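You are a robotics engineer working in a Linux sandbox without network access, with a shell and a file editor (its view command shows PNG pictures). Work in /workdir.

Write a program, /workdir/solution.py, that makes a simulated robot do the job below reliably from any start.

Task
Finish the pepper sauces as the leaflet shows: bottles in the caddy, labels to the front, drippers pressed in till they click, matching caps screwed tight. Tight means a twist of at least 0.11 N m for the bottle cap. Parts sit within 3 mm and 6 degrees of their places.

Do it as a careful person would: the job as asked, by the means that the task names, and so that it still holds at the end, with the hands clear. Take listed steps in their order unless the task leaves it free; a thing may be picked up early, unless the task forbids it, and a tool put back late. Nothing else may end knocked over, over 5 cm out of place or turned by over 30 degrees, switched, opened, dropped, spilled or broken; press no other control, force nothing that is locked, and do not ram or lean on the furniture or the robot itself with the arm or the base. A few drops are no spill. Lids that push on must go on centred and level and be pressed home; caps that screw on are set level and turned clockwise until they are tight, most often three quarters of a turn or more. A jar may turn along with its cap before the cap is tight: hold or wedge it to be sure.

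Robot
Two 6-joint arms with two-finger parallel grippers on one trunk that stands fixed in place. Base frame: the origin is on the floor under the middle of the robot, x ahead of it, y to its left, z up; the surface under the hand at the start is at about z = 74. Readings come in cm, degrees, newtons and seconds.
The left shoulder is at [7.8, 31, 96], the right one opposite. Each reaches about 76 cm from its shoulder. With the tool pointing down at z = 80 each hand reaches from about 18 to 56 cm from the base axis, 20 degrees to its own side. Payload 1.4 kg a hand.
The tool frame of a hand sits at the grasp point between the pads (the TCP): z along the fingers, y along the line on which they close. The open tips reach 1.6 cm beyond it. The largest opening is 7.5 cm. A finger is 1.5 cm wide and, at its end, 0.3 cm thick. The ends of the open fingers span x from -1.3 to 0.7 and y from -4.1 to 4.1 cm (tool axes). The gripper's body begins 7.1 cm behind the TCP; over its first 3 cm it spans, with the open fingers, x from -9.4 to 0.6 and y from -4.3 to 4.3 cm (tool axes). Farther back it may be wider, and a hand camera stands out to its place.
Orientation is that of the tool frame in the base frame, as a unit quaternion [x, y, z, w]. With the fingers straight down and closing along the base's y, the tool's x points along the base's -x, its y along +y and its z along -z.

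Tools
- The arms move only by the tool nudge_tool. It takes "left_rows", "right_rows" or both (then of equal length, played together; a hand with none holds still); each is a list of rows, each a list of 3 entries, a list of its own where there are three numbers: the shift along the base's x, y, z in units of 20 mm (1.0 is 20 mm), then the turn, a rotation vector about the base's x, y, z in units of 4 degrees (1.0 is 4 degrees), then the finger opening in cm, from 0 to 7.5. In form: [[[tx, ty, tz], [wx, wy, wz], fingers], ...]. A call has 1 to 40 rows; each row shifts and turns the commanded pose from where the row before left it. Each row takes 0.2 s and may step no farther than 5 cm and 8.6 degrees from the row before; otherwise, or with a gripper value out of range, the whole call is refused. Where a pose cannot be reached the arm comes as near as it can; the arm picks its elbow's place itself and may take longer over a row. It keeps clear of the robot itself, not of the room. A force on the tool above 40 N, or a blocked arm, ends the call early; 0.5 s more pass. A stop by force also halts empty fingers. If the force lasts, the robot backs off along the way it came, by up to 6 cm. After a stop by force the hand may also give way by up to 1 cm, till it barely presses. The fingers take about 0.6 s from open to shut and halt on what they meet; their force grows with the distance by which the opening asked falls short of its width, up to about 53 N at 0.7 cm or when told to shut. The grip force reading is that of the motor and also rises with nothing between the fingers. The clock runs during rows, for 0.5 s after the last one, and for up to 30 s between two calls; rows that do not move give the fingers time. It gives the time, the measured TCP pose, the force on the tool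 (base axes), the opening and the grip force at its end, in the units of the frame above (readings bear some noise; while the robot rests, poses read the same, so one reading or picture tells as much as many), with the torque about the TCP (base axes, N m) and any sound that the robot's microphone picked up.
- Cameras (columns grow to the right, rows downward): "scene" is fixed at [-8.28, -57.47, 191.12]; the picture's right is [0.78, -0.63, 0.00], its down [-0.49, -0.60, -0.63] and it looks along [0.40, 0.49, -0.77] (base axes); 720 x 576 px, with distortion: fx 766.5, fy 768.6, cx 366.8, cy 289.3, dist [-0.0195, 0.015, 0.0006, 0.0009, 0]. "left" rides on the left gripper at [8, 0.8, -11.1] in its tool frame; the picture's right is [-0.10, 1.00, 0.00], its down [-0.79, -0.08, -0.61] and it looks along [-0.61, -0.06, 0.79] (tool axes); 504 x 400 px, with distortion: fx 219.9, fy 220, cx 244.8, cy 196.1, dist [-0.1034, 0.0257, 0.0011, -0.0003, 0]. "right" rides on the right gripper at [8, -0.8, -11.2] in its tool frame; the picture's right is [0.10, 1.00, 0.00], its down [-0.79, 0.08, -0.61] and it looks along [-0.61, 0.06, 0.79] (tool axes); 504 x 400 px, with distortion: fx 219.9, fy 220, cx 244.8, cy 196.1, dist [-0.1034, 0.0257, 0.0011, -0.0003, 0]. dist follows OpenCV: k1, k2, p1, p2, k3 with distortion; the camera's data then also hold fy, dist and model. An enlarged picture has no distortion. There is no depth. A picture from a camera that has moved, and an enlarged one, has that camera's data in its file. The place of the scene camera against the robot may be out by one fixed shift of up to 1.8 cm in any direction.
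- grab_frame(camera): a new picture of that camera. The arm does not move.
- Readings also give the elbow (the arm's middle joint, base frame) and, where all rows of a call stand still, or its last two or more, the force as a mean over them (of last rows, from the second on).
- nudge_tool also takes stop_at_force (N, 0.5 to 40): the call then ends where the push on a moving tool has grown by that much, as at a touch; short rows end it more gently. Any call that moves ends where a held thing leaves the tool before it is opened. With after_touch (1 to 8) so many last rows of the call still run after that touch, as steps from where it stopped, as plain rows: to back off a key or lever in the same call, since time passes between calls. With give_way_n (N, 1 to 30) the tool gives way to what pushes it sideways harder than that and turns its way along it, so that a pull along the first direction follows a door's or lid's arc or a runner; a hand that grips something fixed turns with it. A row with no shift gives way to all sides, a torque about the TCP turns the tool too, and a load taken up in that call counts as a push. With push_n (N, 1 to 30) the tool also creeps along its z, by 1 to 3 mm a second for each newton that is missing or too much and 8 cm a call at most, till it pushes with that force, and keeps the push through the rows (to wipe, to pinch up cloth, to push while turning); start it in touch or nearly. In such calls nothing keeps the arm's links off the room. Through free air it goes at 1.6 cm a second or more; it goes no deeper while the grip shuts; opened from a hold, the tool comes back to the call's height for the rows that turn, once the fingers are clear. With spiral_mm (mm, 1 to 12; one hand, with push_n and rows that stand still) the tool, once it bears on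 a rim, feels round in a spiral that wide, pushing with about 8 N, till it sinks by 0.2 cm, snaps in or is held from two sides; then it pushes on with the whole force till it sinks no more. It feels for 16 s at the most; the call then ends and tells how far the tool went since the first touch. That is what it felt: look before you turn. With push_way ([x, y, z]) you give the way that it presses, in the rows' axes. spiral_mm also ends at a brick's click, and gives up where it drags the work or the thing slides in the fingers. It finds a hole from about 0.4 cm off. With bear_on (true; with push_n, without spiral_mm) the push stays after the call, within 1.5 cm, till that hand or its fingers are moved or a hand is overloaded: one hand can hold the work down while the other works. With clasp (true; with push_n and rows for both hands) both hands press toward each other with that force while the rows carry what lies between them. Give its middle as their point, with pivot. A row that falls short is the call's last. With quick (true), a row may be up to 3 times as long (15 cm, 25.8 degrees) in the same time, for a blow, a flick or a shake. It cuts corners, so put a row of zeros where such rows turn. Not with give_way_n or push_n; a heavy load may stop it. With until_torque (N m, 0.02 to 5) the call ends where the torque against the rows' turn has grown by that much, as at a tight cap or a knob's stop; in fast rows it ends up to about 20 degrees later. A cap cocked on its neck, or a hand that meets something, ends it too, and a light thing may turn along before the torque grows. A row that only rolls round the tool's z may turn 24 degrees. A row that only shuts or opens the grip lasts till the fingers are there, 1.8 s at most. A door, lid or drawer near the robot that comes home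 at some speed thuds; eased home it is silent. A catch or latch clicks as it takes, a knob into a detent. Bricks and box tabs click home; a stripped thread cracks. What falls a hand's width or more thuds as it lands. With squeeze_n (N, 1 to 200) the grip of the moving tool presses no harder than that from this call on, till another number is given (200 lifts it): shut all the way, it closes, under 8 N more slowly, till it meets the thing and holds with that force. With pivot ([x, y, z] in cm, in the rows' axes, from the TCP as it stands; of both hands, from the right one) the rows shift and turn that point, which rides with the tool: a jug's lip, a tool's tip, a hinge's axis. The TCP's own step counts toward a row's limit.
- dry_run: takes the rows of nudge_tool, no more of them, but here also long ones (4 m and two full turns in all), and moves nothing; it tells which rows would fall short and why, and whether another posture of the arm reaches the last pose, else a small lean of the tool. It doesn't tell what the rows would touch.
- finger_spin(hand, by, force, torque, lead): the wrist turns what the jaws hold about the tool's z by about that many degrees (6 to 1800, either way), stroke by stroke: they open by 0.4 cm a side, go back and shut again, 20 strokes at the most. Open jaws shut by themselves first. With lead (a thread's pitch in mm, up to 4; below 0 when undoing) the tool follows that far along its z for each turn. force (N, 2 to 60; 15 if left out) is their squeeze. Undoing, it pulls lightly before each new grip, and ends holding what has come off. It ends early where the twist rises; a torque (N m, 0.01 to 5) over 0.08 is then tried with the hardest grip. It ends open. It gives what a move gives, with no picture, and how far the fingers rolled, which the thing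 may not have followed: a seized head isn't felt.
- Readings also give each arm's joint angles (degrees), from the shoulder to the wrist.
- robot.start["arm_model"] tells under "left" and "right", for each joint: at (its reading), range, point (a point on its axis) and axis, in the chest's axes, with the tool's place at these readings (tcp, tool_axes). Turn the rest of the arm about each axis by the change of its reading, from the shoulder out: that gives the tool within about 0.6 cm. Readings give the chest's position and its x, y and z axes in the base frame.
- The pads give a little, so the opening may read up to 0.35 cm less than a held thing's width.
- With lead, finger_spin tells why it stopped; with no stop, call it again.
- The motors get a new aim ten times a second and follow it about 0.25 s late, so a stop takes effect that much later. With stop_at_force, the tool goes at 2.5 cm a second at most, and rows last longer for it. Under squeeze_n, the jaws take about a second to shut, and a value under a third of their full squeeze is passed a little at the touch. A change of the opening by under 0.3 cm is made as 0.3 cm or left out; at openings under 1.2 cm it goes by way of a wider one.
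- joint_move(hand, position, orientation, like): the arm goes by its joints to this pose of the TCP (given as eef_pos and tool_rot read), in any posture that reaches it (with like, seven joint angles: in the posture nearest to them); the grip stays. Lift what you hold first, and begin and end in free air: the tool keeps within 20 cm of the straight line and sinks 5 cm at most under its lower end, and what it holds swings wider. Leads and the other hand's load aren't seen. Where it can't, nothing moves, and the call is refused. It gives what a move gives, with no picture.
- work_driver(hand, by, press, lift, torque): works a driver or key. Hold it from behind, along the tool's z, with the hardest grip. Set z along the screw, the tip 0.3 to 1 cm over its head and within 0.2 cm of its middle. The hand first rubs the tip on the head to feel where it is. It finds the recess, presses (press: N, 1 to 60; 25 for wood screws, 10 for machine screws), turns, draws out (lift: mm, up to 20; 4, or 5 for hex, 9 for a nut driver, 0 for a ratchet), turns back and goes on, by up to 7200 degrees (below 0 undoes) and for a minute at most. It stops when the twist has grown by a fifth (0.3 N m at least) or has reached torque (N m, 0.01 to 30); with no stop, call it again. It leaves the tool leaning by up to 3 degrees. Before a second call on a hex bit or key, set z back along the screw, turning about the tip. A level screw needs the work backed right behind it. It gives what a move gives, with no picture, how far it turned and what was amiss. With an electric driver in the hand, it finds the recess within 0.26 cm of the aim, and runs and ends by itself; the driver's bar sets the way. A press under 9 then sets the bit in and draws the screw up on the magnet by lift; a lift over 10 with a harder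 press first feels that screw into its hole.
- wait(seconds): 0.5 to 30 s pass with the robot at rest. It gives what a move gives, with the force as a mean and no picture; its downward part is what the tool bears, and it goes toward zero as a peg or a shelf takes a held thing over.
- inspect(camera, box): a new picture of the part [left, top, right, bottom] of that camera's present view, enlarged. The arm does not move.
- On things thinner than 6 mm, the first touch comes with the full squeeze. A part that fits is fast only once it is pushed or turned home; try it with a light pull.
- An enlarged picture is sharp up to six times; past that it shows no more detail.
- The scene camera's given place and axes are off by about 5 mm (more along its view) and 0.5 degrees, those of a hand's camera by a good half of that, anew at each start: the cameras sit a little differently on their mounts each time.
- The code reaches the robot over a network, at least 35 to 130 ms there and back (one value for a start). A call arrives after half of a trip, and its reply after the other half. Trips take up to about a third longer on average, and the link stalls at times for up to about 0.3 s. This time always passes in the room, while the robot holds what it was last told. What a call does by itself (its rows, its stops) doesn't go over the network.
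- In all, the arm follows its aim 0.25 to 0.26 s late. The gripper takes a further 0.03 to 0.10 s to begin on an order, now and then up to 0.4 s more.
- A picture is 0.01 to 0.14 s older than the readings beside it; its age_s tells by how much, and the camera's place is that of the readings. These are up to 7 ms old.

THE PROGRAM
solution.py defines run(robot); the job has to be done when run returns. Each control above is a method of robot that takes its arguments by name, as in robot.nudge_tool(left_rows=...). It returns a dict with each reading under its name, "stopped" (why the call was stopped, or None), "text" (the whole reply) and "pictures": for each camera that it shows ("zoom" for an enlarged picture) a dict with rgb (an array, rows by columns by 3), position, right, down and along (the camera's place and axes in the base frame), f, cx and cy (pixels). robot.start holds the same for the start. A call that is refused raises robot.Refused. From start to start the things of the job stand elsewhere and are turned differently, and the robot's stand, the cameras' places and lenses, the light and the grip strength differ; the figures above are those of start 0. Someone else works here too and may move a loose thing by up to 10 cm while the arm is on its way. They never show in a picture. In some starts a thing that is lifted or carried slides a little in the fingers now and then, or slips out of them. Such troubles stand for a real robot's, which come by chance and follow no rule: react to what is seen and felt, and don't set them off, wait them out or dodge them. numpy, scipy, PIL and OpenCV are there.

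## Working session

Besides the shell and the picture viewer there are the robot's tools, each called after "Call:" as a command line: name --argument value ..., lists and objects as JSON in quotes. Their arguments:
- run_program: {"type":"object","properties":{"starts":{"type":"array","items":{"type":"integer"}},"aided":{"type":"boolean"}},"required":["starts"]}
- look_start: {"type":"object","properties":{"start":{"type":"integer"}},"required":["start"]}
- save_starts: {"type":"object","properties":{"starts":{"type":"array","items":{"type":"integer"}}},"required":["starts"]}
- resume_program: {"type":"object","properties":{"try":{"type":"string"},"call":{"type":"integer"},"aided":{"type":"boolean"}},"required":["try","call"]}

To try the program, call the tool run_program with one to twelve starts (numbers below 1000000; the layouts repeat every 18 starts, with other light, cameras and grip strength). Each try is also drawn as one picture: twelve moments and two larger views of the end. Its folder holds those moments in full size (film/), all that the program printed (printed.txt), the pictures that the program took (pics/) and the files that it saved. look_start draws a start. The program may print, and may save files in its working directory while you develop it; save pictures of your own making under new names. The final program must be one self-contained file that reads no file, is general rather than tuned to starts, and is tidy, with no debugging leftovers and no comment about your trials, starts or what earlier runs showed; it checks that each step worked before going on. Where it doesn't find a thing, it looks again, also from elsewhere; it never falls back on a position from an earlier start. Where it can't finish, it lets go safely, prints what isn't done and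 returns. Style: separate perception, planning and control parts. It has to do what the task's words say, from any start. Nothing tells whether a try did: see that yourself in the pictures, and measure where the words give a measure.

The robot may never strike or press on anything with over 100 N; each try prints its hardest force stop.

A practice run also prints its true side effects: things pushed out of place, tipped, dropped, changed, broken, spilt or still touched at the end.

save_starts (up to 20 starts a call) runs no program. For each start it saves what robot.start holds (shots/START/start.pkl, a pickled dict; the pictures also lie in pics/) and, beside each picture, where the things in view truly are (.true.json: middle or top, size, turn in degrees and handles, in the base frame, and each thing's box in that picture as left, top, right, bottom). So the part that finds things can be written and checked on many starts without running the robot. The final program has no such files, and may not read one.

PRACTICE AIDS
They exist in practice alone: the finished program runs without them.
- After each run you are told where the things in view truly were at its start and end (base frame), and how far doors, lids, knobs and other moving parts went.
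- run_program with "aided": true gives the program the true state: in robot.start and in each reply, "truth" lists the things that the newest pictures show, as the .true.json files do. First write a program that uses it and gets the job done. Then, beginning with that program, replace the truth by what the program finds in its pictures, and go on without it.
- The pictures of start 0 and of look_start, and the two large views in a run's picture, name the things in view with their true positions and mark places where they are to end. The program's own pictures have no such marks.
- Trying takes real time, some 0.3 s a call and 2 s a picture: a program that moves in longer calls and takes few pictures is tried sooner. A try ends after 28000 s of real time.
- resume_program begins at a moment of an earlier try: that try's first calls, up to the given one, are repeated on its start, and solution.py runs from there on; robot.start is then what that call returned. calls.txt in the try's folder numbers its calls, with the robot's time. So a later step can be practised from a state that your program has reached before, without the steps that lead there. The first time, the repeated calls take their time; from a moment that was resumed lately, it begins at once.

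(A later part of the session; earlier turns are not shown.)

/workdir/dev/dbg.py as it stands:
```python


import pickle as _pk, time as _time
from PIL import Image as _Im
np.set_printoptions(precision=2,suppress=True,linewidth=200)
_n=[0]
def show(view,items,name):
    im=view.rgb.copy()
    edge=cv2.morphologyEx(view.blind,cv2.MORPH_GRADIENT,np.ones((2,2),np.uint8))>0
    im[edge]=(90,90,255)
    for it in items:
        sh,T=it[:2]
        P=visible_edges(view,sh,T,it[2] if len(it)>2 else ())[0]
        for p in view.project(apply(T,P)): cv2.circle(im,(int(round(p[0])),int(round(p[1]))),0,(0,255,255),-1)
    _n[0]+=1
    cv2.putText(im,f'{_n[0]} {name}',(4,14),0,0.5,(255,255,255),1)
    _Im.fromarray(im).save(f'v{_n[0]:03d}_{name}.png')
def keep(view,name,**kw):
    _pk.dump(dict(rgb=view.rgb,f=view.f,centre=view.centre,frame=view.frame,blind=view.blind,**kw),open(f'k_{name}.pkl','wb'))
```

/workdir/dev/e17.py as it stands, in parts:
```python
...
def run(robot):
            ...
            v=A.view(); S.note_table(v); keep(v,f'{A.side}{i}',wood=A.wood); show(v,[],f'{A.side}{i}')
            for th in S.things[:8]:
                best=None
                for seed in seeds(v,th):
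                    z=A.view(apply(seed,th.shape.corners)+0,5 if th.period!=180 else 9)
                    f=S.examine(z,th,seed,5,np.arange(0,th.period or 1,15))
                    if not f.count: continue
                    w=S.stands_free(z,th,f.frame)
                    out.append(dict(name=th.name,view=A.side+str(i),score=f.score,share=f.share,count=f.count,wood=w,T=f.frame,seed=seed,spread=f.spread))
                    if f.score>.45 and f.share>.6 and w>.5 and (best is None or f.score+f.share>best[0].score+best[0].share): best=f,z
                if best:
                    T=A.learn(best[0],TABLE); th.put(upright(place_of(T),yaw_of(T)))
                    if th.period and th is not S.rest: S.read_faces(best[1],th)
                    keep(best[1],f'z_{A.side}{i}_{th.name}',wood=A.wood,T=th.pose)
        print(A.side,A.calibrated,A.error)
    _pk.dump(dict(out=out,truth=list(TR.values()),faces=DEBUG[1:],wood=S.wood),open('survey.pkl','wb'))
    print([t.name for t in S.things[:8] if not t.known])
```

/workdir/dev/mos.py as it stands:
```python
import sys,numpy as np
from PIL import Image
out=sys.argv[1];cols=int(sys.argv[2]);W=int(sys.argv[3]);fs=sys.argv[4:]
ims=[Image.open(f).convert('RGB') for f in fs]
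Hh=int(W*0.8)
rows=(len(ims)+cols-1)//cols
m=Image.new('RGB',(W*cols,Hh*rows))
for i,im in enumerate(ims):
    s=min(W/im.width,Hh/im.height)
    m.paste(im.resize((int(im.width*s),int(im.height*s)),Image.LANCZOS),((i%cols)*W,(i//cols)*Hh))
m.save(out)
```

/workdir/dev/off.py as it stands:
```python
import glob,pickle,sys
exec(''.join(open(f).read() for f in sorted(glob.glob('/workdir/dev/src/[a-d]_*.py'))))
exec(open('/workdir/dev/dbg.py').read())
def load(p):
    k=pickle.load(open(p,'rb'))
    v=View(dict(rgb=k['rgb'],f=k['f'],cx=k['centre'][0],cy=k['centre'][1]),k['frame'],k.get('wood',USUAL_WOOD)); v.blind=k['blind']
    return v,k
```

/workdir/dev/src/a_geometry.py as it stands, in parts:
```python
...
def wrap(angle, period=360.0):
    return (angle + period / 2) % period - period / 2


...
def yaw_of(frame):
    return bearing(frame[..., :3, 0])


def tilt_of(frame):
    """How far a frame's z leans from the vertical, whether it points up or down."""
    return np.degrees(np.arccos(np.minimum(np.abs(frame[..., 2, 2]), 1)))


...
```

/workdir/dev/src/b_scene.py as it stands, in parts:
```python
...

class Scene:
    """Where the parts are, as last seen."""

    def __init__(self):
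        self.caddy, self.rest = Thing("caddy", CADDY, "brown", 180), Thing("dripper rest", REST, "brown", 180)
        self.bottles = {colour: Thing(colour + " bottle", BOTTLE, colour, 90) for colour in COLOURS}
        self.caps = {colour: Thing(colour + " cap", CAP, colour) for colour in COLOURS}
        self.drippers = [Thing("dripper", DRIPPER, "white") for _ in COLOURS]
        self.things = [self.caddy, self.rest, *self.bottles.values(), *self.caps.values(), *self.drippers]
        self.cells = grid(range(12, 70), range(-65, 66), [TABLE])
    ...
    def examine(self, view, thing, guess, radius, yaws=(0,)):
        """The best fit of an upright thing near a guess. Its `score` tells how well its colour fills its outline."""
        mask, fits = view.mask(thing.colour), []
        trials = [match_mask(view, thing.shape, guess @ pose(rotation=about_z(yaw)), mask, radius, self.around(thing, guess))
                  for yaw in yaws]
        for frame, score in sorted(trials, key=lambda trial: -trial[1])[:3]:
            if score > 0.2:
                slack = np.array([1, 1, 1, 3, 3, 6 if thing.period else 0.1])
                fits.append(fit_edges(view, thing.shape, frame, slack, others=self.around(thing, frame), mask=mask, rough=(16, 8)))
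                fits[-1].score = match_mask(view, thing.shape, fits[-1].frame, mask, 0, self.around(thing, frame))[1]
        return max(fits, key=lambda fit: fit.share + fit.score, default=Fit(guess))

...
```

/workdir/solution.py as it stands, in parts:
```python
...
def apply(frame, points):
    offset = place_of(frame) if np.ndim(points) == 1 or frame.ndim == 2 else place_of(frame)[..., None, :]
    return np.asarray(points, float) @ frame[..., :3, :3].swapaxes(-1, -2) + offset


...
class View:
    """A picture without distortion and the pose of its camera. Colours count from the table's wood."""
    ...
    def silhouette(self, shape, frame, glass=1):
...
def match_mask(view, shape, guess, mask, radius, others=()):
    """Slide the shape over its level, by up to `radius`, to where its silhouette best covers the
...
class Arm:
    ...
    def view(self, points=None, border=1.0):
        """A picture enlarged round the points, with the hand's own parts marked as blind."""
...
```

```bash
cd /workdir/dev; cat > an8.py <<'E'
exec(open('/workdir/dev/off.py').read())
NM={'caddy':'sauce caddy','dripper rest':'dripper rest','bottle':'pepper sauce bottle','cap':'bottle cap'}
for d in sys.argv[1:]:
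    k=pickle.load(open(d+'/survey.pkl','rb')); print(d)
    for o in k['out']:
        nm=NM.get(o['name']) or NM[o['name'].split()[-1]]
        c=[t for t in k['truth'] if t['name']==nm]; t=min(c,key=lambda t:norm(np.array(t['centre'][:2])-o['T'][:2,3]))
        e=o['T'][:3,3]-[*t['centre'][:2],74]
        print('%-14s %-6s sc %.2f sh %.2f n %3d w %.2f'%(o['name'],o['view'],o['score'],o['share'],o['count'],o['wood']),'OK ' if norm(e)<3.5 else 'XXX',e,'yaw %.0f'%wrap(yaw_of(o['T'])-t['yaw'],90) if 'cap' not in nm else '','tilt %.0f'%tilt_of(o['T']), '' if norm(e)<3.5 else o['T'][:3,3])
E
python3 an8.py ../runs/021_start1; cd ..; python3 dev/mos.py /tmp/m.png 3 500 runs/021_start1/v00[1-6]*.png
```

```text
../runs/021_start1
caddy          left0  sc 0.65 sh 0.64 n 223 w 0.70 OK  [-0.78  0.57 -0.41] yaw 1 tilt 1 
dripper rest   left0  sc 0.18 sh 0.42 n  55 w 0.00 XXX [40.37 52.42  0.55] yaw -21 tilt 2 [76.47 22.02 74.55]
dripper rest   left0  sc 0.29 sh 0.53 n  35 w 0.70 XXX [14.6  30.7   0.51] yaw 26 tilt 1 [50.7   0.3  74.51]
yellow bottle  left0  sc 0.89 sh 0.93 n 156 w 0.98 OK  [ 0.82 -0.66 -1.78] yaw 2 tilt 2 
red bottle     left0  sc 0.73 sh 0.94 n  92 w 0.89 OK  [ 1.43 -0.83 -0.58] yaw -3 tilt 1 
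green cap      left0  sc 0.92 sh 0.95 n 124 w 1.00 OK  [ 1.66 -1.09  0.36]  tilt 0 
yellow cap     left0  sc 0.95 sh 0.89 n 107 w 0.67 OK  [ 1.66 -1.03 -0.03]  tilt 0 
red cap        left0  sc 0.95 sh 0.95 n 144 w 1.00 OK  [ 1.23 -0.81  0.24]  tilt 0 
red cap        left0  sc 0.41 sh 0.28 n  29 w 0.00 XXX [12.9  35.97 -0.1 ]  tilt 2 [80.3  16.37 73.9 ]
caddy          left1  sc 0.64 sh 0.85 n 289 w 1.00 OK  [ 0.93 -0.15  0.25] yaw 0 tilt 1 
dripper rest   left1  sc 0.74 sh 0.97 n  78 w 1.00 OK  [-0.29 -0.    0.33] yaw -0 tilt 1 
dripper rest   left1  sc 0.18 sh 0.63 n  61 w 0.00 XXX [43.07 53.17  0.56] yaw -20 tilt 2 [79.17 22.77 74.56]
dripper rest   left1  sc 0.23 sh 0.86 n  87 w 1.00 XXX [15.55 31.04  0.29] yaw 21 tilt 4 [51.65  0.64 74.29]
green bottle   left1  sc 0.25 sh 0.41 n  70 w 0.08 XXX [ 4.36 -1.18  0.29] yaw -27 tilt 2 [62.96 13.62 74.29]
yellow bottle  left1  sc 0.75 sh 0.88 n 151 w 0.98 OK  [ 1.26  0.01 -0.3 ] yaw -3 tilt 0 
yellow bottle  left1  sc 0.22 sh 0.16 n  21 w 0.00 XXX [  8.78 -25.88  -0.37] yaw -43 tilt 2 [ 58.98 -14.28  73.63]
red bottle     left1  sc 0.88 sh 0.87 n 148 w 0.97 OK  [ 1.26 -0.46 -0.49] yaw -2 tilt 1 
green cap      left1  sc 0.50 sh 0.30 n  38 w 0.35 XXX [ 1.03 33.74 -0.27]  tilt 1 [68.43 14.14 73.73]
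green cap      left1  sc 0.92 sh 0.97 n 125 w 1.00 OK  [ 0.32 -1.1   0.07]  tilt 0 
yellow cap     left1  sc 0.91 sh 0.90 n 109 w 0.96 OK  [ 0.82 -1.27 -0.13]  tilt 1 
yellow cap     left1  sc 0.41 sh 0.37 n  57 w 0.84 XXX [-8.94 34.52  0.45]  tilt 1 [58.46 14.92 74.45]
red cap        left1  sc 0.96 sh 0.96 n 146 w 1.00 OK  [ 0.06 -0.8   0.18]  tilt 0 
caddy          left2  sc 0.65 sh 0.81 n 275 w 1.00 OK  [ 0.02 -0.32 -0.09] yaw -1 tilt 1 
green bottle   left2  sc 0.19 sh 0.44 n  73 w 0.99 OK  [ 1.38 -0.97 -0.07] yaw 13 tilt 1 
yellow bottle  left2  sc 0.90 sh 0.89 n 143 w 0.98 OK  [ 1.64 -0.38 -0.94] yaw -0 tilt 2 
red bottle     left2  sc 0.92 sh 0.91 n 147 w 0.93 OK  [ 1.2  -0.94 -0.22] yaw -4 tilt 1 
green cap      left2  sc 0.93 sh 0.99 n 135 w 1.00 OK  [ 0.35 -1.42  0.45]  tilt 1 
green cap      left2  sc 0.49 sh 0.32 n  40 w 0.51 XXX [ 1.12 28.26 -0.34]  tilt 1 [68.52  8.66 73.66]
yellow cap     left2  sc 0.35 sh 0.28 n  41 w 0.76 XXX [-9.29 33.28  0.07]  tilt 0 [58.11 13.68 74.07]
yellow cap     left2  sc 0.84 sh 0.84 n 104 w 0.80 OK  [ 0.73 -1.58 -0.01]  tilt 1 
red cap        left2  sc 0.96 sh 0.99 n  82 w 1.00 OK  [ 0.13 -1.16  0.08]  tilt 0 
caddy          right0 sc 0.49 sh 0.74 n 163 w 1.00 OK  [-1.51 -2.05 -1.06] yaw -3 tilt 4 
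dripper rest   right0 sc 0.74 sh 1.00 n 104 w 1.00 OK  [-0.21  0.06 -0.51] yaw 0 tilt 1 
dripper rest   right0 sc 0.27 sh 0.65 n  71 w 0.00 XXX [40.02 58.57  0.19] yaw -8 tilt 1 [76.12 28.17 74.19]
dripper rest   right0 sc 0.05 sh 1.00 n  22 w 0.00 XXX [18.89 32.14  0.11] yaw 20 tilt 1 [54.99  1.74 74.11]
green bottle   right0 sc 0.35 sh 0.92 n 129 w 1.00 OK  [ 0.05  0.37 -0.66] yaw 6 tilt 1 
yellow bottle  right0 sc 0.84 sh 0.86 n 166 w 1.00 OK  [ 0.13  0.82 -0.77] yaw 4 tilt 1 
red bottle     right0 sc 0.71 sh 0.93 n 171 w 0.99 OK  [ 0.45  1.09 -0.48] yaw -5 tilt 1 
green cap      right0 sc 0.93 sh 0.92 n 125 w 1.00 OK  [ 0.32  0.25 -0.19]  tilt 1 
green cap      right0 sc 0.45 sh 0.52 n  61 w 0.08 XXX [ 0.45 45.5  -0.1 ]  tilt 3 [67.85 25.9  73.9 ]
green cap      right0 sc 0.39 sh 0.39 n  38 w 0.21 XXX [16.72 59.26 -0.1 ]  tilt 2 [84.12 39.66 73.9 ]
green cap      right0 sc 0.37 sh 0.66 n  88 w 0.40 XXX [-8.27 35.4  -0.28]  tilt 3 [59.13 15.8  73.72]
yellow cap     right0 sc 0.95 sh 0.94 n 117 w 1.00 OK  [ 0.67  0.29 -0.22]  tilt 0 
yellow cap     right0 sc 0.34 sh 0.31 n  31 w 0.25 XXX [14.64 53.12 -0.21]  tilt 1 [82.04 33.52 73.79]
red cap        right0 sc 0.94 sh 0.95 n 142 w 1.00 OK  [0.3  0.18 0.06]  tilt 0 
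red cap        right0 sc 0.35 sh 0.38 n  39 w 0.26 XXX [12.69 47.38 -0.06]  tilt 1 [80.09 27.78 73.94]
caddy          right1 sc 0.67 sh 0.83 n 268 w 1.00 OK  [0.53 0.55 0.21] yaw -0 tilt 1 
dripper rest   right1 sc 0.74 sh 0.99 n 104 w 1.00 OK  [ 0.81  0.52 -0.23] yaw 1 tilt 1 
green bottle   right1 sc 0.36 sh 0.91 n 134 w 1.00 OK  [ 0.34  1.56 -0.09] yaw 2 tilt 1 
yellow bottle  right1 sc 0.85 sh 0.86 n 160 w 0.99 OK  [ 0.15  1.85 -0.19] yaw 1 tilt 1 
red bottle     right1 sc 0.78 sh 0.93 n 163 w 1.00 OK  [ 0.53  1.32 -0.09] yaw 1 tilt 1 
green cap      right1 sc 0.56 sh 0.55 n  66 w 0.27 XXX [ 0.49 41.67  0.03]  tilt 2 [67.89 22.07 74.03]
yellow cap     right1 sc 0.95 sh 0.94 n 120 w 1.00 OK  [ 1.09  1.16 -0.17]  tilt 1 
red cap        right1 sc 0.95 sh 0.97 n 141 w 1.00 OK  [1.11 0.88 0.05]  tilt 0 
caddy          right2 sc 0.69 sh 0.86 n 310 w 1.00 OK  [ 0.25 -0.13  0.02] yaw 1 tilt 0 
dripper rest   right2 sc 0.75 sh 1.00 n 100 w 1.00 OK  [ 0.44 -0.28  0.05] yaw 1 tilt 0 
dripper rest   right2 sc 0.24 sh 0.53 n  49 w 0.00 XXX [41.97 57.93  0.22] yaw -16 tilt 5 [78.07 27.53 74.22]
green bottle   right2 sc 0.32 sh 0.93 n 166 w 1.00 OK  [ 0.73  0.56 -0.4 ] yaw 2 tilt 0 
yellow bottle  right2 sc 0.78 sh 0.85 n  52 w 1.00 OK  [ 0.62  0.78 -0.55] yaw 0 tilt 1 
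red bottle     right2 sc 0.73 sh 0.90 n 157 w 1.00 OK  [ 0.91  0.71 -0.36] yaw -3 tilt 1 
green cap      right2 sc 0.92 sh 0.96 n 128 w 1.00 OK  [ 0.7  -0.05  0.18]  tilt 0 
green cap      right2 sc 0.46 sh 0.49 n  60 w 0.02 XXX [ 2.27 46.1  -0.19]  tilt 3 [69.67 26.5  73.81]
yellow cap     right2 sc 0.95 sh 0.93 n 116 w 1.00 OK  [ 0.82 -0.01  0.02]  tilt 0 
yellow cap     right2 sc 0.17 sh 0.52 n  59 w 0.98 XXX [-17.77  44.51   0.33]  tilt 2 [49.63 24.91 74.33]
red cap        right2 sc 0.94 sh 0.93 n 136 w 1.00 OK  [ 0.52 -0.1   0.13]  tilt 0 
```

View /tmp/m.png

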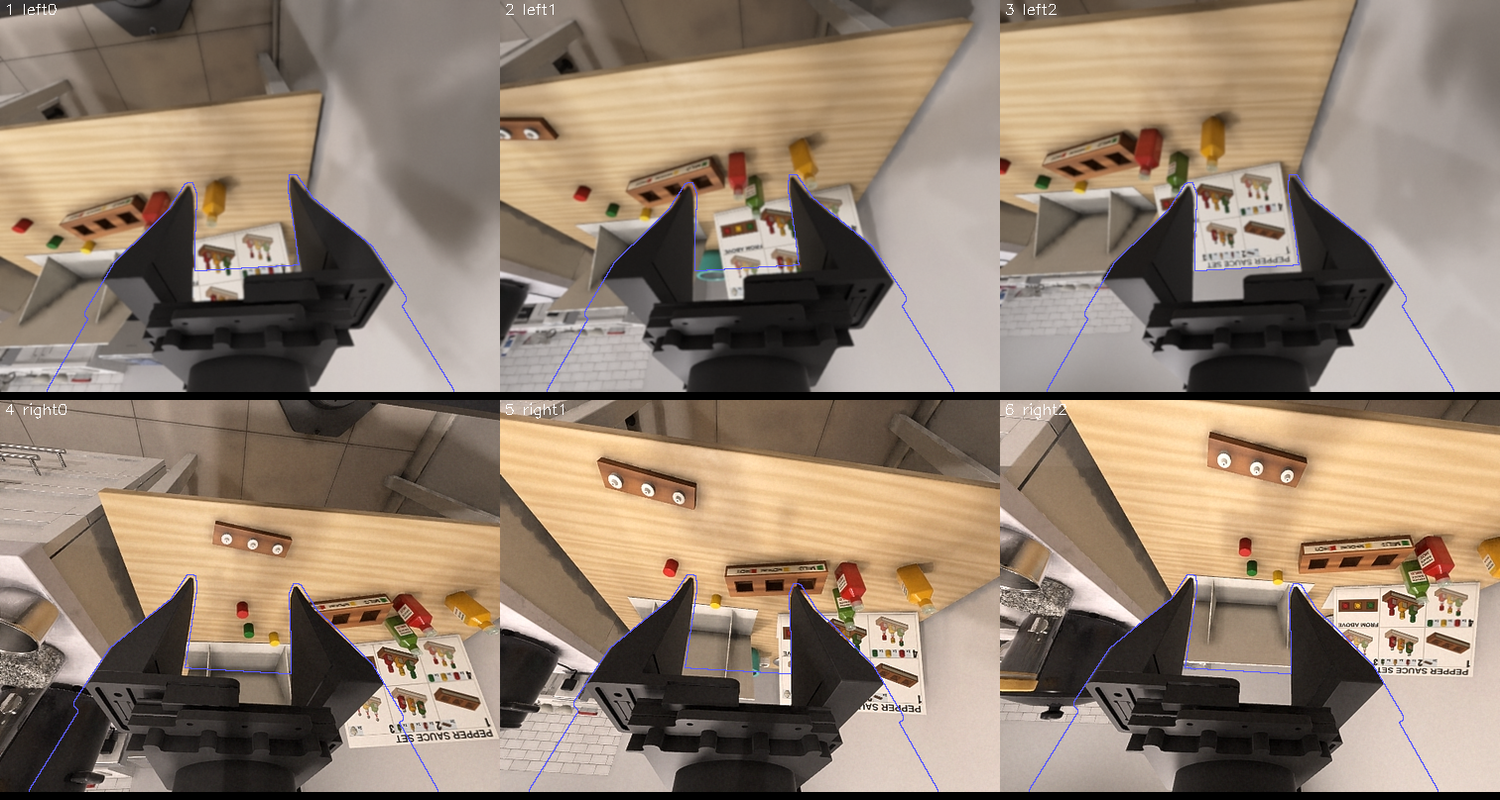

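```bash
cd /workdir/dev; python3 - <<'E'
p='src/b_scene.py'; s=open(p).read()
s=s.replace('''class Scene:
''','''def coverage(view, shape, frame, colour, others):
    """How well a colour, or the white of a label or dripper, fills the outline and keeps within it; at most 1."""
    inside, mask = view.silhouette(shape, frame, glass=0), view.mask(colour)
    hidden, distance = view.blind > 0, norm(apply(frame, shape.middle) - view.eye)
    band = np.ones((2 * int(0.8 * view.f / distance) + 1,) * 2)
    around = (cv2.dilate(inside, band) > inside) & ~hidden
    for other, other_frame in others:
        outline = view.silhouette(other, other_frame) > 0
        around &= ~outline
        if norm(apply(other_frame, other.middle) - view.eye) < distance:
            hidden |= outline
    shown = (inside > 0) & ~hidden
    if shown.sum() < 0.3 * inside.sum() + 20 or mask[shown].mean() < 0.25:
        return 0.0
    return mask[shown & ~view.mask("white")].mean() - mask[around].sum() / (around.sum() + 1)


class Scene:
''')
s=s.replace("fits[-1].score = match_mask(view, thing.shape, fits[-1].frame, mask, 0, self.around(thing, frame))[1]","fits[-1].score = coverage(view, thing.shape, fits[-1].frame, thing.colour, self.around(thing, frame))")
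s=s.replace("if score > 0.2:","if score > 0.1:")
open(p,'w').write(s)
p='dbg.py'; s=open(p).read()
s=s.replace("dict(rgb=view.rgb,f=view.f,centre=view.centre,frame=view.frame,blind=view.blind,**kw)","dict(rgb=cv2.imencode('.png',view.rgb)[1],f=view.f,centre=view.centre,frame=view.frame,blind=cv2.imencode('.png',view.blind)[1],**kw)")
open(p,'w').write(s)
p='off.py'; s=open(p).read()
s=s.replace("    v=View(","    if k['rgb'].ndim<3: k['rgb']=cv2.imdecode(k['rgb'],-1); k['blind']=cv2.imdecode(k['blind'],-1)\n    v=View(")
open(p,'w').write(s)
p='e17.py'; s=open(p).read()
s=s.replace("                    out.append(dict(","                    keep(z,f'c{len(out)}',wood=A.wood)\n                    out.append(dict(").replace("f.score>.45 and f.share>.6 and w>.5","f.score>.55 and f.share>.7 and w>.5")
s=s.replace("                    keep(best[1],f'z_{A.side}{i}_{th.name}',wood=A.wood,T=th.pose)\n","")
open(p,'w').write(s)
E
cat src/[a-d]_*.py dbg.py xlib.py e17.py > ../solution.py; df -h /workdir | tail -1
```

```text
/dev/vda        252G  2.1G   80G   3% /
```

Call:
run_program --starts '[19,22,25,31,33,26]' --aided true

```text
start 19: the program ran to its end; ended at 43 s after 125 calls; force stops 0; side effects: none; picture: runs/022_start19/film.png
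truly, at the start (base frame, cm): sauce caddy middle [54.8, -4.7, 76.0], turned -77.0 degrees; pepper sauce bottle middle [58.6, 14.8, 79.9], turned -61.0 degrees; pepper sauce bottle middle [48.7, 25.9, 79.9], turned 36.0 degrees; pepper sauce bottle middle [50.2, 11.6, 79.9], turned 0.0 degrees; dripper middle [36.8, -25.4, 76.0], turned -98.0 degrees; bottle cap middle [63.5, -27.9, 75.7], turned -71.0 degrees; dripper middle [36.1, -30.4, 76.0], turned -98.0 degrees; bottle cap middle [67.4, -19.6, 75.7], turned -108.0 degrees; dripper middle [35.4, -35.3, 76.0], turned -98.0 degrees; bottle cap middle [55.0, -30.6, 75.7], turned 28.0 degrees; dripper rest middle [36.1, -30.4, 74.8], turned -98.0 degrees; measuring cup middle [40.0, -66.0, 93.6], turned -90.0 degrees; rice jar middle [51.5, -68.0, 99.2], turned -80.0 degrees; lid middle [51.5, -68.0, 107.7], turned -80.0 degrees
truly, at the end (base frame, cm): sauce caddy middle [54.8, -4.7, 76.0], turned -77.0 degrees; pepper sauce bottle middle [58.6, 14.8, 79.9], turned -61.0 degrees; pepper sauce bottle middle [48.7, 25.9, 79.9], turned 36.0 degrees; pepper sauce bottle middle [50.2, 11.6, 79.9], turned 0.0 degrees; dripper middle [36.8, -25.4, 76.0], turned -98.0 degrees; bottle cap middle [63.5, -27.9, 75.7], turned -71.0 degrees; dripper middle [36.1, -30.4, 76.0], turned -98.0 degrees; bottle cap middle [67.4, -19.6, 75.7], turned -108.0 degrees; dripper middle [35.4, -35.3, 76.0], turned -98.0 degrees; bottle cap middle [55.0, -30.6, 75.7], turned 28.0 degrees; dripper rest middle [36.1, -30.4, 74.8], turned -98.0 degrees; measuring cup middle [40.0, -66.0, 93.6], turned -90.0 degrees; rice jar middle [51.5, -68.0, 99.2], turned -80.0 degrees; lid middle [51.5, -68.0, 107.7], turned -80.0 degrees
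left True [-0.74 -1.88  1.35  0.68]
right True [ 3.01 -0.91 -0.12  0.39]
[]

start 22: the program ran to its end; ended at 43 s after 157 calls; force stops 0; side effects: none; picture: runs/022_start22/film.png
truly, at the start (base frame, cm): sauce caddy middle [28.9, 3.1, 76.0], turned -96.0 degrees; pepper sauce bottle middle [41.9, 19.8, 79.9], turned -85.0 degrees; pepper sauce bottle middle [22.7, 25.7, 79.9], turned 82.0 degrees; pepper sauce bottle middle [38.6, 11.9, 79.9], turned -151.0 degrees; dripper middle [24.8, -19.7, 76.0], turned -90.0 degrees; bottle cap middle [38.2, -29.5, 75.7], turned 86.0 degrees; dripper middle [24.8, -24.7, 76.0], turned -90.0 degrees; bottle cap middle [42.5, -19.5, 75.7], turned -57.0 degrees; dripper middle [24.8, -29.7, 76.0], turned -90.0 degrees; bottle cap middle [35.2, -19.4, 75.7], turned -132.0 degrees; dripper rest middle [24.8, -24.7, 74.8], turned -90.0 degrees; leaflet middle [61.6, -17.0, 87.3], turned 90.0 degrees; rice cooker middle [55.3, -65.0, 100.5], turned -90.0 degrees
truly, at the end (base frame, cm): sauce caddy middle [28.9, 3.1, 76.0], turned -96.0 degrees; pepper sauce bottle middle [41.9, 19.8, 79.9], turned -85.0 degrees; pepper sauce bottle middle [22.7, 25.7, 79.9], turned 82.0 degrees; pepper sauce bottle middle [38.6, 11.9, 79.9], turned -151.0 degrees; dripper middle [24.8, -19.7, 76.0], turned -90.0 degrees; bottle cap middle [38.2, -29.5, 75.7], turned 86.0 degrees; dripper middle [24.8, -24.7, 76.0], turned -90.0 degrees; bottle cap middle [42.5, -19.5, 75.7], turned -57.0 degrees; dripper middle [24.8, -29.7, 76.0], turned -90.0 degrees; bottle cap middle [35.2, -19.4, 75.7], turned -132.0 degrees; rice jar middle [31.5, -58.0, 99.2], turned -80.0 degrees; dripper rest middle [24.8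, -24.7, 74.8], turned -90.0 degrees; rice cooker heat dial middle [42.3, -65.0, 96.2], turned to 210.0 degrees (shut 210.0, open 0.0); leaflet middle [60.2, 33.5, 87.3], turned -82.0 degrees; leaflet middle [61.6, -17.0, 87.3], turned 90.0 degrees; rice cooker middle [55.3, -65.0, 100.5], turned -90.0 degrees
truly, parts that move: rice cooker heat dial turns from 210 (shut) to 0 (open) degrees: 210 at the start, 210 to 210 on the way, 210 at the end
left True [-0.47 -1.72  1.42 -0.04]
right True [-0.04 -3.61 -2.67  0.89]
['green bottle', 'yellow bottle']

start 25: the program ran to its end; ended at 47 s after 127 calls; force stops 0; side effects: none; picture: runs/022_start25/film.png
truly, at the start (base frame, cm): sauce caddy middle [48.8, -4.9, 76.0], turned 22.0 degrees; pepper sauce bottle middle [55.1, 19.3, 79.9], turned 91.0 degrees; pepper sauce bottle middle [56.7, 27.0, 79.9], turned 74.0 degrees; pepper sauce bottle middle [39.6, 17.3, 79.9], turned -137.0 degrees; dripper middle [39.6, -17.8, 76.0], turned -87.0 degrees; bottle cap middle [55.2, -35.9, 75.7], turned -104.0 degrees; dripper middle [39.9, -22.8, 76.0], turned -87.0 degrees; bottle cap middle [59.1, -19.8, 75.7], turned -162.0 degrees; dripper middle [40.2, -27.8, 76.0], turned -87.0 degrees; bottle cap middle [61.0, -26.2, 75.7], turned -112.0 degrees; dripper rest middle [39.9, -22.8, 74.8], turned -87.0 degrees; rice jar middle [46.5, -63.0, 99.2], turned -80.0 degrees
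truly, at the end (base frame, cm): sauce caddy middle [48.8, -4.9, 76.0], turned 22.0 degrees; pepper sauce bottle middle [55.1, 19.3, 79.9], turned 91.0 degrees; pepper sauce bottle middle [56.7, 27.0, 79.9], turned 74.0 degrees; pepper sauce bottle middle [39.6, 17.3, 79.9], turned -137.0 degrees; dripper middle [39.6, -17.8, 76.0], turned -87.0 degrees; bottle cap middle [55.2, -35.9, 75.7], turned -104.0 degrees; dripper middle [39.9, -22.8, 76.0], turned -87.0 degrees; bottle cap middle [59.1, -19.8, 75.7], turned -162.0 degrees; dripper middle [40.2, -27.8, 76.0], turned -87.0 degrees; bottle cap middle [61.0, -26.2, 75.7], turned -112.0 degrees; measuring cup middle [35.0, -61.0, 93.6], turned -90.0 degrees; dripper rest middle [39.9, -22.8, 74.8], turned -87.0 degrees; rice jar middle [46.5, -63.0, 99.2], turned -80.0 degrees; lid middle [46.5, -63.0, 107.7], turned -80.0 degrees
left True [-0.71 -2.7   0.35  0.96]
right True [ 0.27  2.94 -2.91 -0.11]
[]

start 31: the program ran to its end; ended at 48 s after 151 calls; force stops 0; side effects: none; picture: runs/022_start31/film.png
truly, at the start (base frame, cm): sauce caddy middle [39.3, 2.7, 76.0], turned -105.0 degrees; pepper sauce bottle middle [45.4, 22.7, 79.9], turned -55.0 degrees; pepper sauce bottle middle [45.4, 29.8, 79.9], turned 30.0 degrees; pepper sauce bottle middle [31.8, 22.5, 79.9], turned -76.0 degrees; dripper middle [34.8, -20.4, 76.0], turned -99.0 degrees; bottle cap middle [43.6, -32.8, 75.7], turned -32.0 degrees; dripper middle [34.1, -25.3, 76.0], turned -99.0 degrees; bottle cap middle [56.2, -9.0, 75.7], turned -93.0 degrees; dripper middle [33.3, -30.3, 76.0], turned -99.0 degrees; bottle cap middle [50.6, -16.8, 75.7], turned -156.0 degrees; dripper rest middle [34.1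, -25.3, 74.8], turned -99.0 degrees; measuring cup middle [30.0, -56.0, 93.6], turned -90.0 degrees; rice jar middle [41.5, -58.0, 99.2], turned -80.0 degrees; lid middle [41.5, -58.0, 107.7], turned -80.0 degrees; leaflet middle [65.9, 31.7, 87.3], turned -98.0 degrees; leaflet middle [71.6, -17.0, 87.3], turned 90.0 degrees
truly, at the end (base frame, cm): sauce caddy middle [39.3, 2.7, 76.0], turned -105.0 degrees; pepper sauce bottle middle [45.4, 22.7, 79.9], turned -55.0 degrees; pepper sauce bottle middle [45.4, 29.8, 79.9], turned 30.0 degrees; pepper sauce bottle middle [31.8, 22.5, 79.9], turned -76.0 degrees; dripper middle [34.8, -20.4, 76.0], turned -99.0 degrees; bottle cap middle [43.6, -32.8, 75.7], turned -32.0 degrees; dripper middle [34.1, -25.3, 76.0], turned -99.0 degrees; bottle cap middle [56.2, -9.0, 75.7], turned -93.0 degrees; dripper middle [33.3, -30.3, 76.0], turned -99.0 degrees; bottle cap middle [50.6, -16.8, 75.7], turned -156.0 degrees; measuring cup middle [30.0, -56.0, 93.6], turned -90.0 degrees; dripper rest middle [34.1, -25.3, 74.8], turned -99.0 degrees; rice jar middle [41.5, -58.0, 99.2], turned -80.0 degrees; lid middle [41.5, -58.0, 107.7], turned -80.0 degrees; leaflet middle [65.9, 31.7, 87.3], turned -98.0 degrees; rice cooker heat dial middle [52.3, -65.0, 96.2], turned to 210.0 degrees (shut 210.0, open 0.0)
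truly, parts that move: rice cooker heat dial turns from 210 (shut) to 0 (open) degrees: 210 at the start, 210 to 210 on the way, 210 at the end
left True [ 1.24  7.08  4.62 -0.79]
right True [-0.65 -0.68 -1.03  0.3 ]
[]

start 33: the program ran to its end; ended at 46 s after 149 calls; force stops 0; side effects: none; picture: runs/022_start33/film.png
truly, at the start (base frame, cm): sauce caddy middle [36.1, 10.9, 76.0], turned -23.0 degrees; pepper sauce bottle middle [34.1, 26.6, 79.9], turned -77.0 degrees; pepper sauce bottle middle [39.3, 50.8, 79.9], turned -65.0 degrees; pepper sauce bottle middle [40.6, 39.2, 79.9], turned -122.0 degrees; dripper middle [32.3, -5.4, 76.0], turned -110.0 degrees; bottle cap middle [38.8, -21.7, 75.7], turned -96.0 degrees; dripper middle [30.6, -10.1, 76.0], turned -110.0 degrees; bottle cap middle [39.5, -5.8, 75.7], turned -93.0 degrees; dripper middle [28.9, -14.8, 76.0], turned -110.0 degrees; bottle cap middle [42.3, -12.5, 75.7], turned -126.0 degrees; dripper rest middle [30.6, -10.1, 74.8], turned -110.0 degrees; leaflet middle [62.2, 42.0, 87.3], turned -89.0 degrees; leaflet middle [66.6, -7.0, 87.3], turned 90.0 degrees; rice jar middle [36.5, -48.0, 99.2], turned -80.0 degrees
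truly, at the end (base frame, cm): sauce caddy middle [36.1, 10.9, 76.0], turned -23.0 degrees; pepper sauce bottle middle [34.1, 26.6, 79.9], turned -77.0 degrees; pepper sauce bottle middle [39.3, 50.8, 79.9], turned -65.0 degrees; pepper sauce bottle middle [40.6, 39.2, 79.9], turned -122.0 degrees; dripper middle [32.3, -5.4, 76.0], turned -110.0 degrees; bottle cap middle [38.8, -21.7, 75.7], turned -96.0 degrees; dripper middle [30.6, -10.1, 76.0], turned -110.0 degrees; bottle cap middle [39.5, -5.8, 75.7], turned -93.0 degrees; dripper middle [28.9, -14.8, 76.0], turned -110.0 degrees; bottle cap middle [42.3, -12.5, 75.7], turned -126.0 degrees; measuring cup middle [25.0, -46.0, 93.6], turned -90.0 degrees; rice jar middle [36.5, -48.0, 99.2], turned -80.0 degrees; lid middle [36.5, -48.0, 107.7], turned -80.0 degrees; rice cooker heat dial middle [47.3, -55.0, 96.2], turned to 210.0 degrees (shut 210.0, open 0.0); dripper rest middle [30.6, -10.1, 74.8], turned -110.0 degrees; rice cooker middle [60.3, -55.0, 100.5], turned -90.0 degrees
truly, parts that move: rice cooker heat dial turns from 210 (shut) to 0 (open) degrees: 210 at the start, 210 to 210 on the way, 210 at the end
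left True [-1.4  -0.01  1.04  0.52]
right True [ 2.61  2.58 -1.36 -0.27]
[]

start 26: the program ran to its end; ended at 39 s after 124 calls; force stops 0; side effects: none; picture: runs/022_start26/film.png
truly, at the start (base frame, cm): sauce caddy middle [50.2, 0.5, 76.0], turned -101.0 degrees; pepper sauce bottle middle [56.3, 16.7, 79.9], turned -89.0 degrees; pepper sauce bottle middle [55.7, 36.1, 79.9], turned 172.0 degrees; pepper sauce bottle middle [36.4, 10.8, 79.9], turned 28.0 degrees; dripper middle [36.2, -23.2, 76.0], turned -84.0 degrees; bottle cap middle [50.9, -37.1, 75.7], turned -88.0 degrees; dripper middle [36.8, -28.2, 76.0], turned -84.0 degrees; bottle cap middle [56.1, -21.2, 75.7], turned 18.0 degrees; dripper middle [37.3, -33.1, 76.0], turned -84.0 degrees; bottle cap middle [66.8, -27.7, 75.7], turned -29.0 degrees; dripper rest middle [36.8, -28.2, 74.8], turned -84.0 degrees; measuring cup middle [40.0, -61.0, 93.6], turned -90.0 degrees; lid middle [51.5, -63.0, 107.7], turned -80.0 degrees; rice jar middle [51.5, -63.0, 99.2], turned -80.0 degrees
truly, at the end (base frame, cm): sauce caddy middle [50.2, 0.5, 76.0], turned -101.0 degrees; pepper sauce bottle middle [56.3, 16.7, 79.9], turned -89.0 degrees; pepper sauce bottle middle [55.7, 36.1, 79.9], turned 172.0 degrees; pepper sauce bottle middle [36.4, 10.8, 79.9], turned 28.0 degrees; dripper middle [36.2, -23.2, 76.0], turned -84.0 degrees; bottle cap middle [50.9, -37.1, 75.7], turned -88.0 degrees; dripper middle [36.8, -28.2, 76.0], turned -84.0 degrees; bottle cap middle [56.1, -21.2, 75.7], turned 18.0 degrees; dripper middle [37.3, -33.1, 76.0], turned -84.0 degrees; bottle cap middle [66.8, -27.7, 75.7], turned -29.0 degrees; dripper rest middle [36.8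, -28.2, 74.8], turned -84.0 degrees; measuring cup middle [40.0, -61.0, 93.6], turned -90.0 degrees; rice jar middle [51.5, -63.0, 99.2], turned -80.0 degrees; lid middle [51.5, -63.0, 107.7], turned -80.0 degrees
left True [-0.07  1.74  3.38  0.36]
right True [-0.45  2.28 -3.25  0.02]
[]
```

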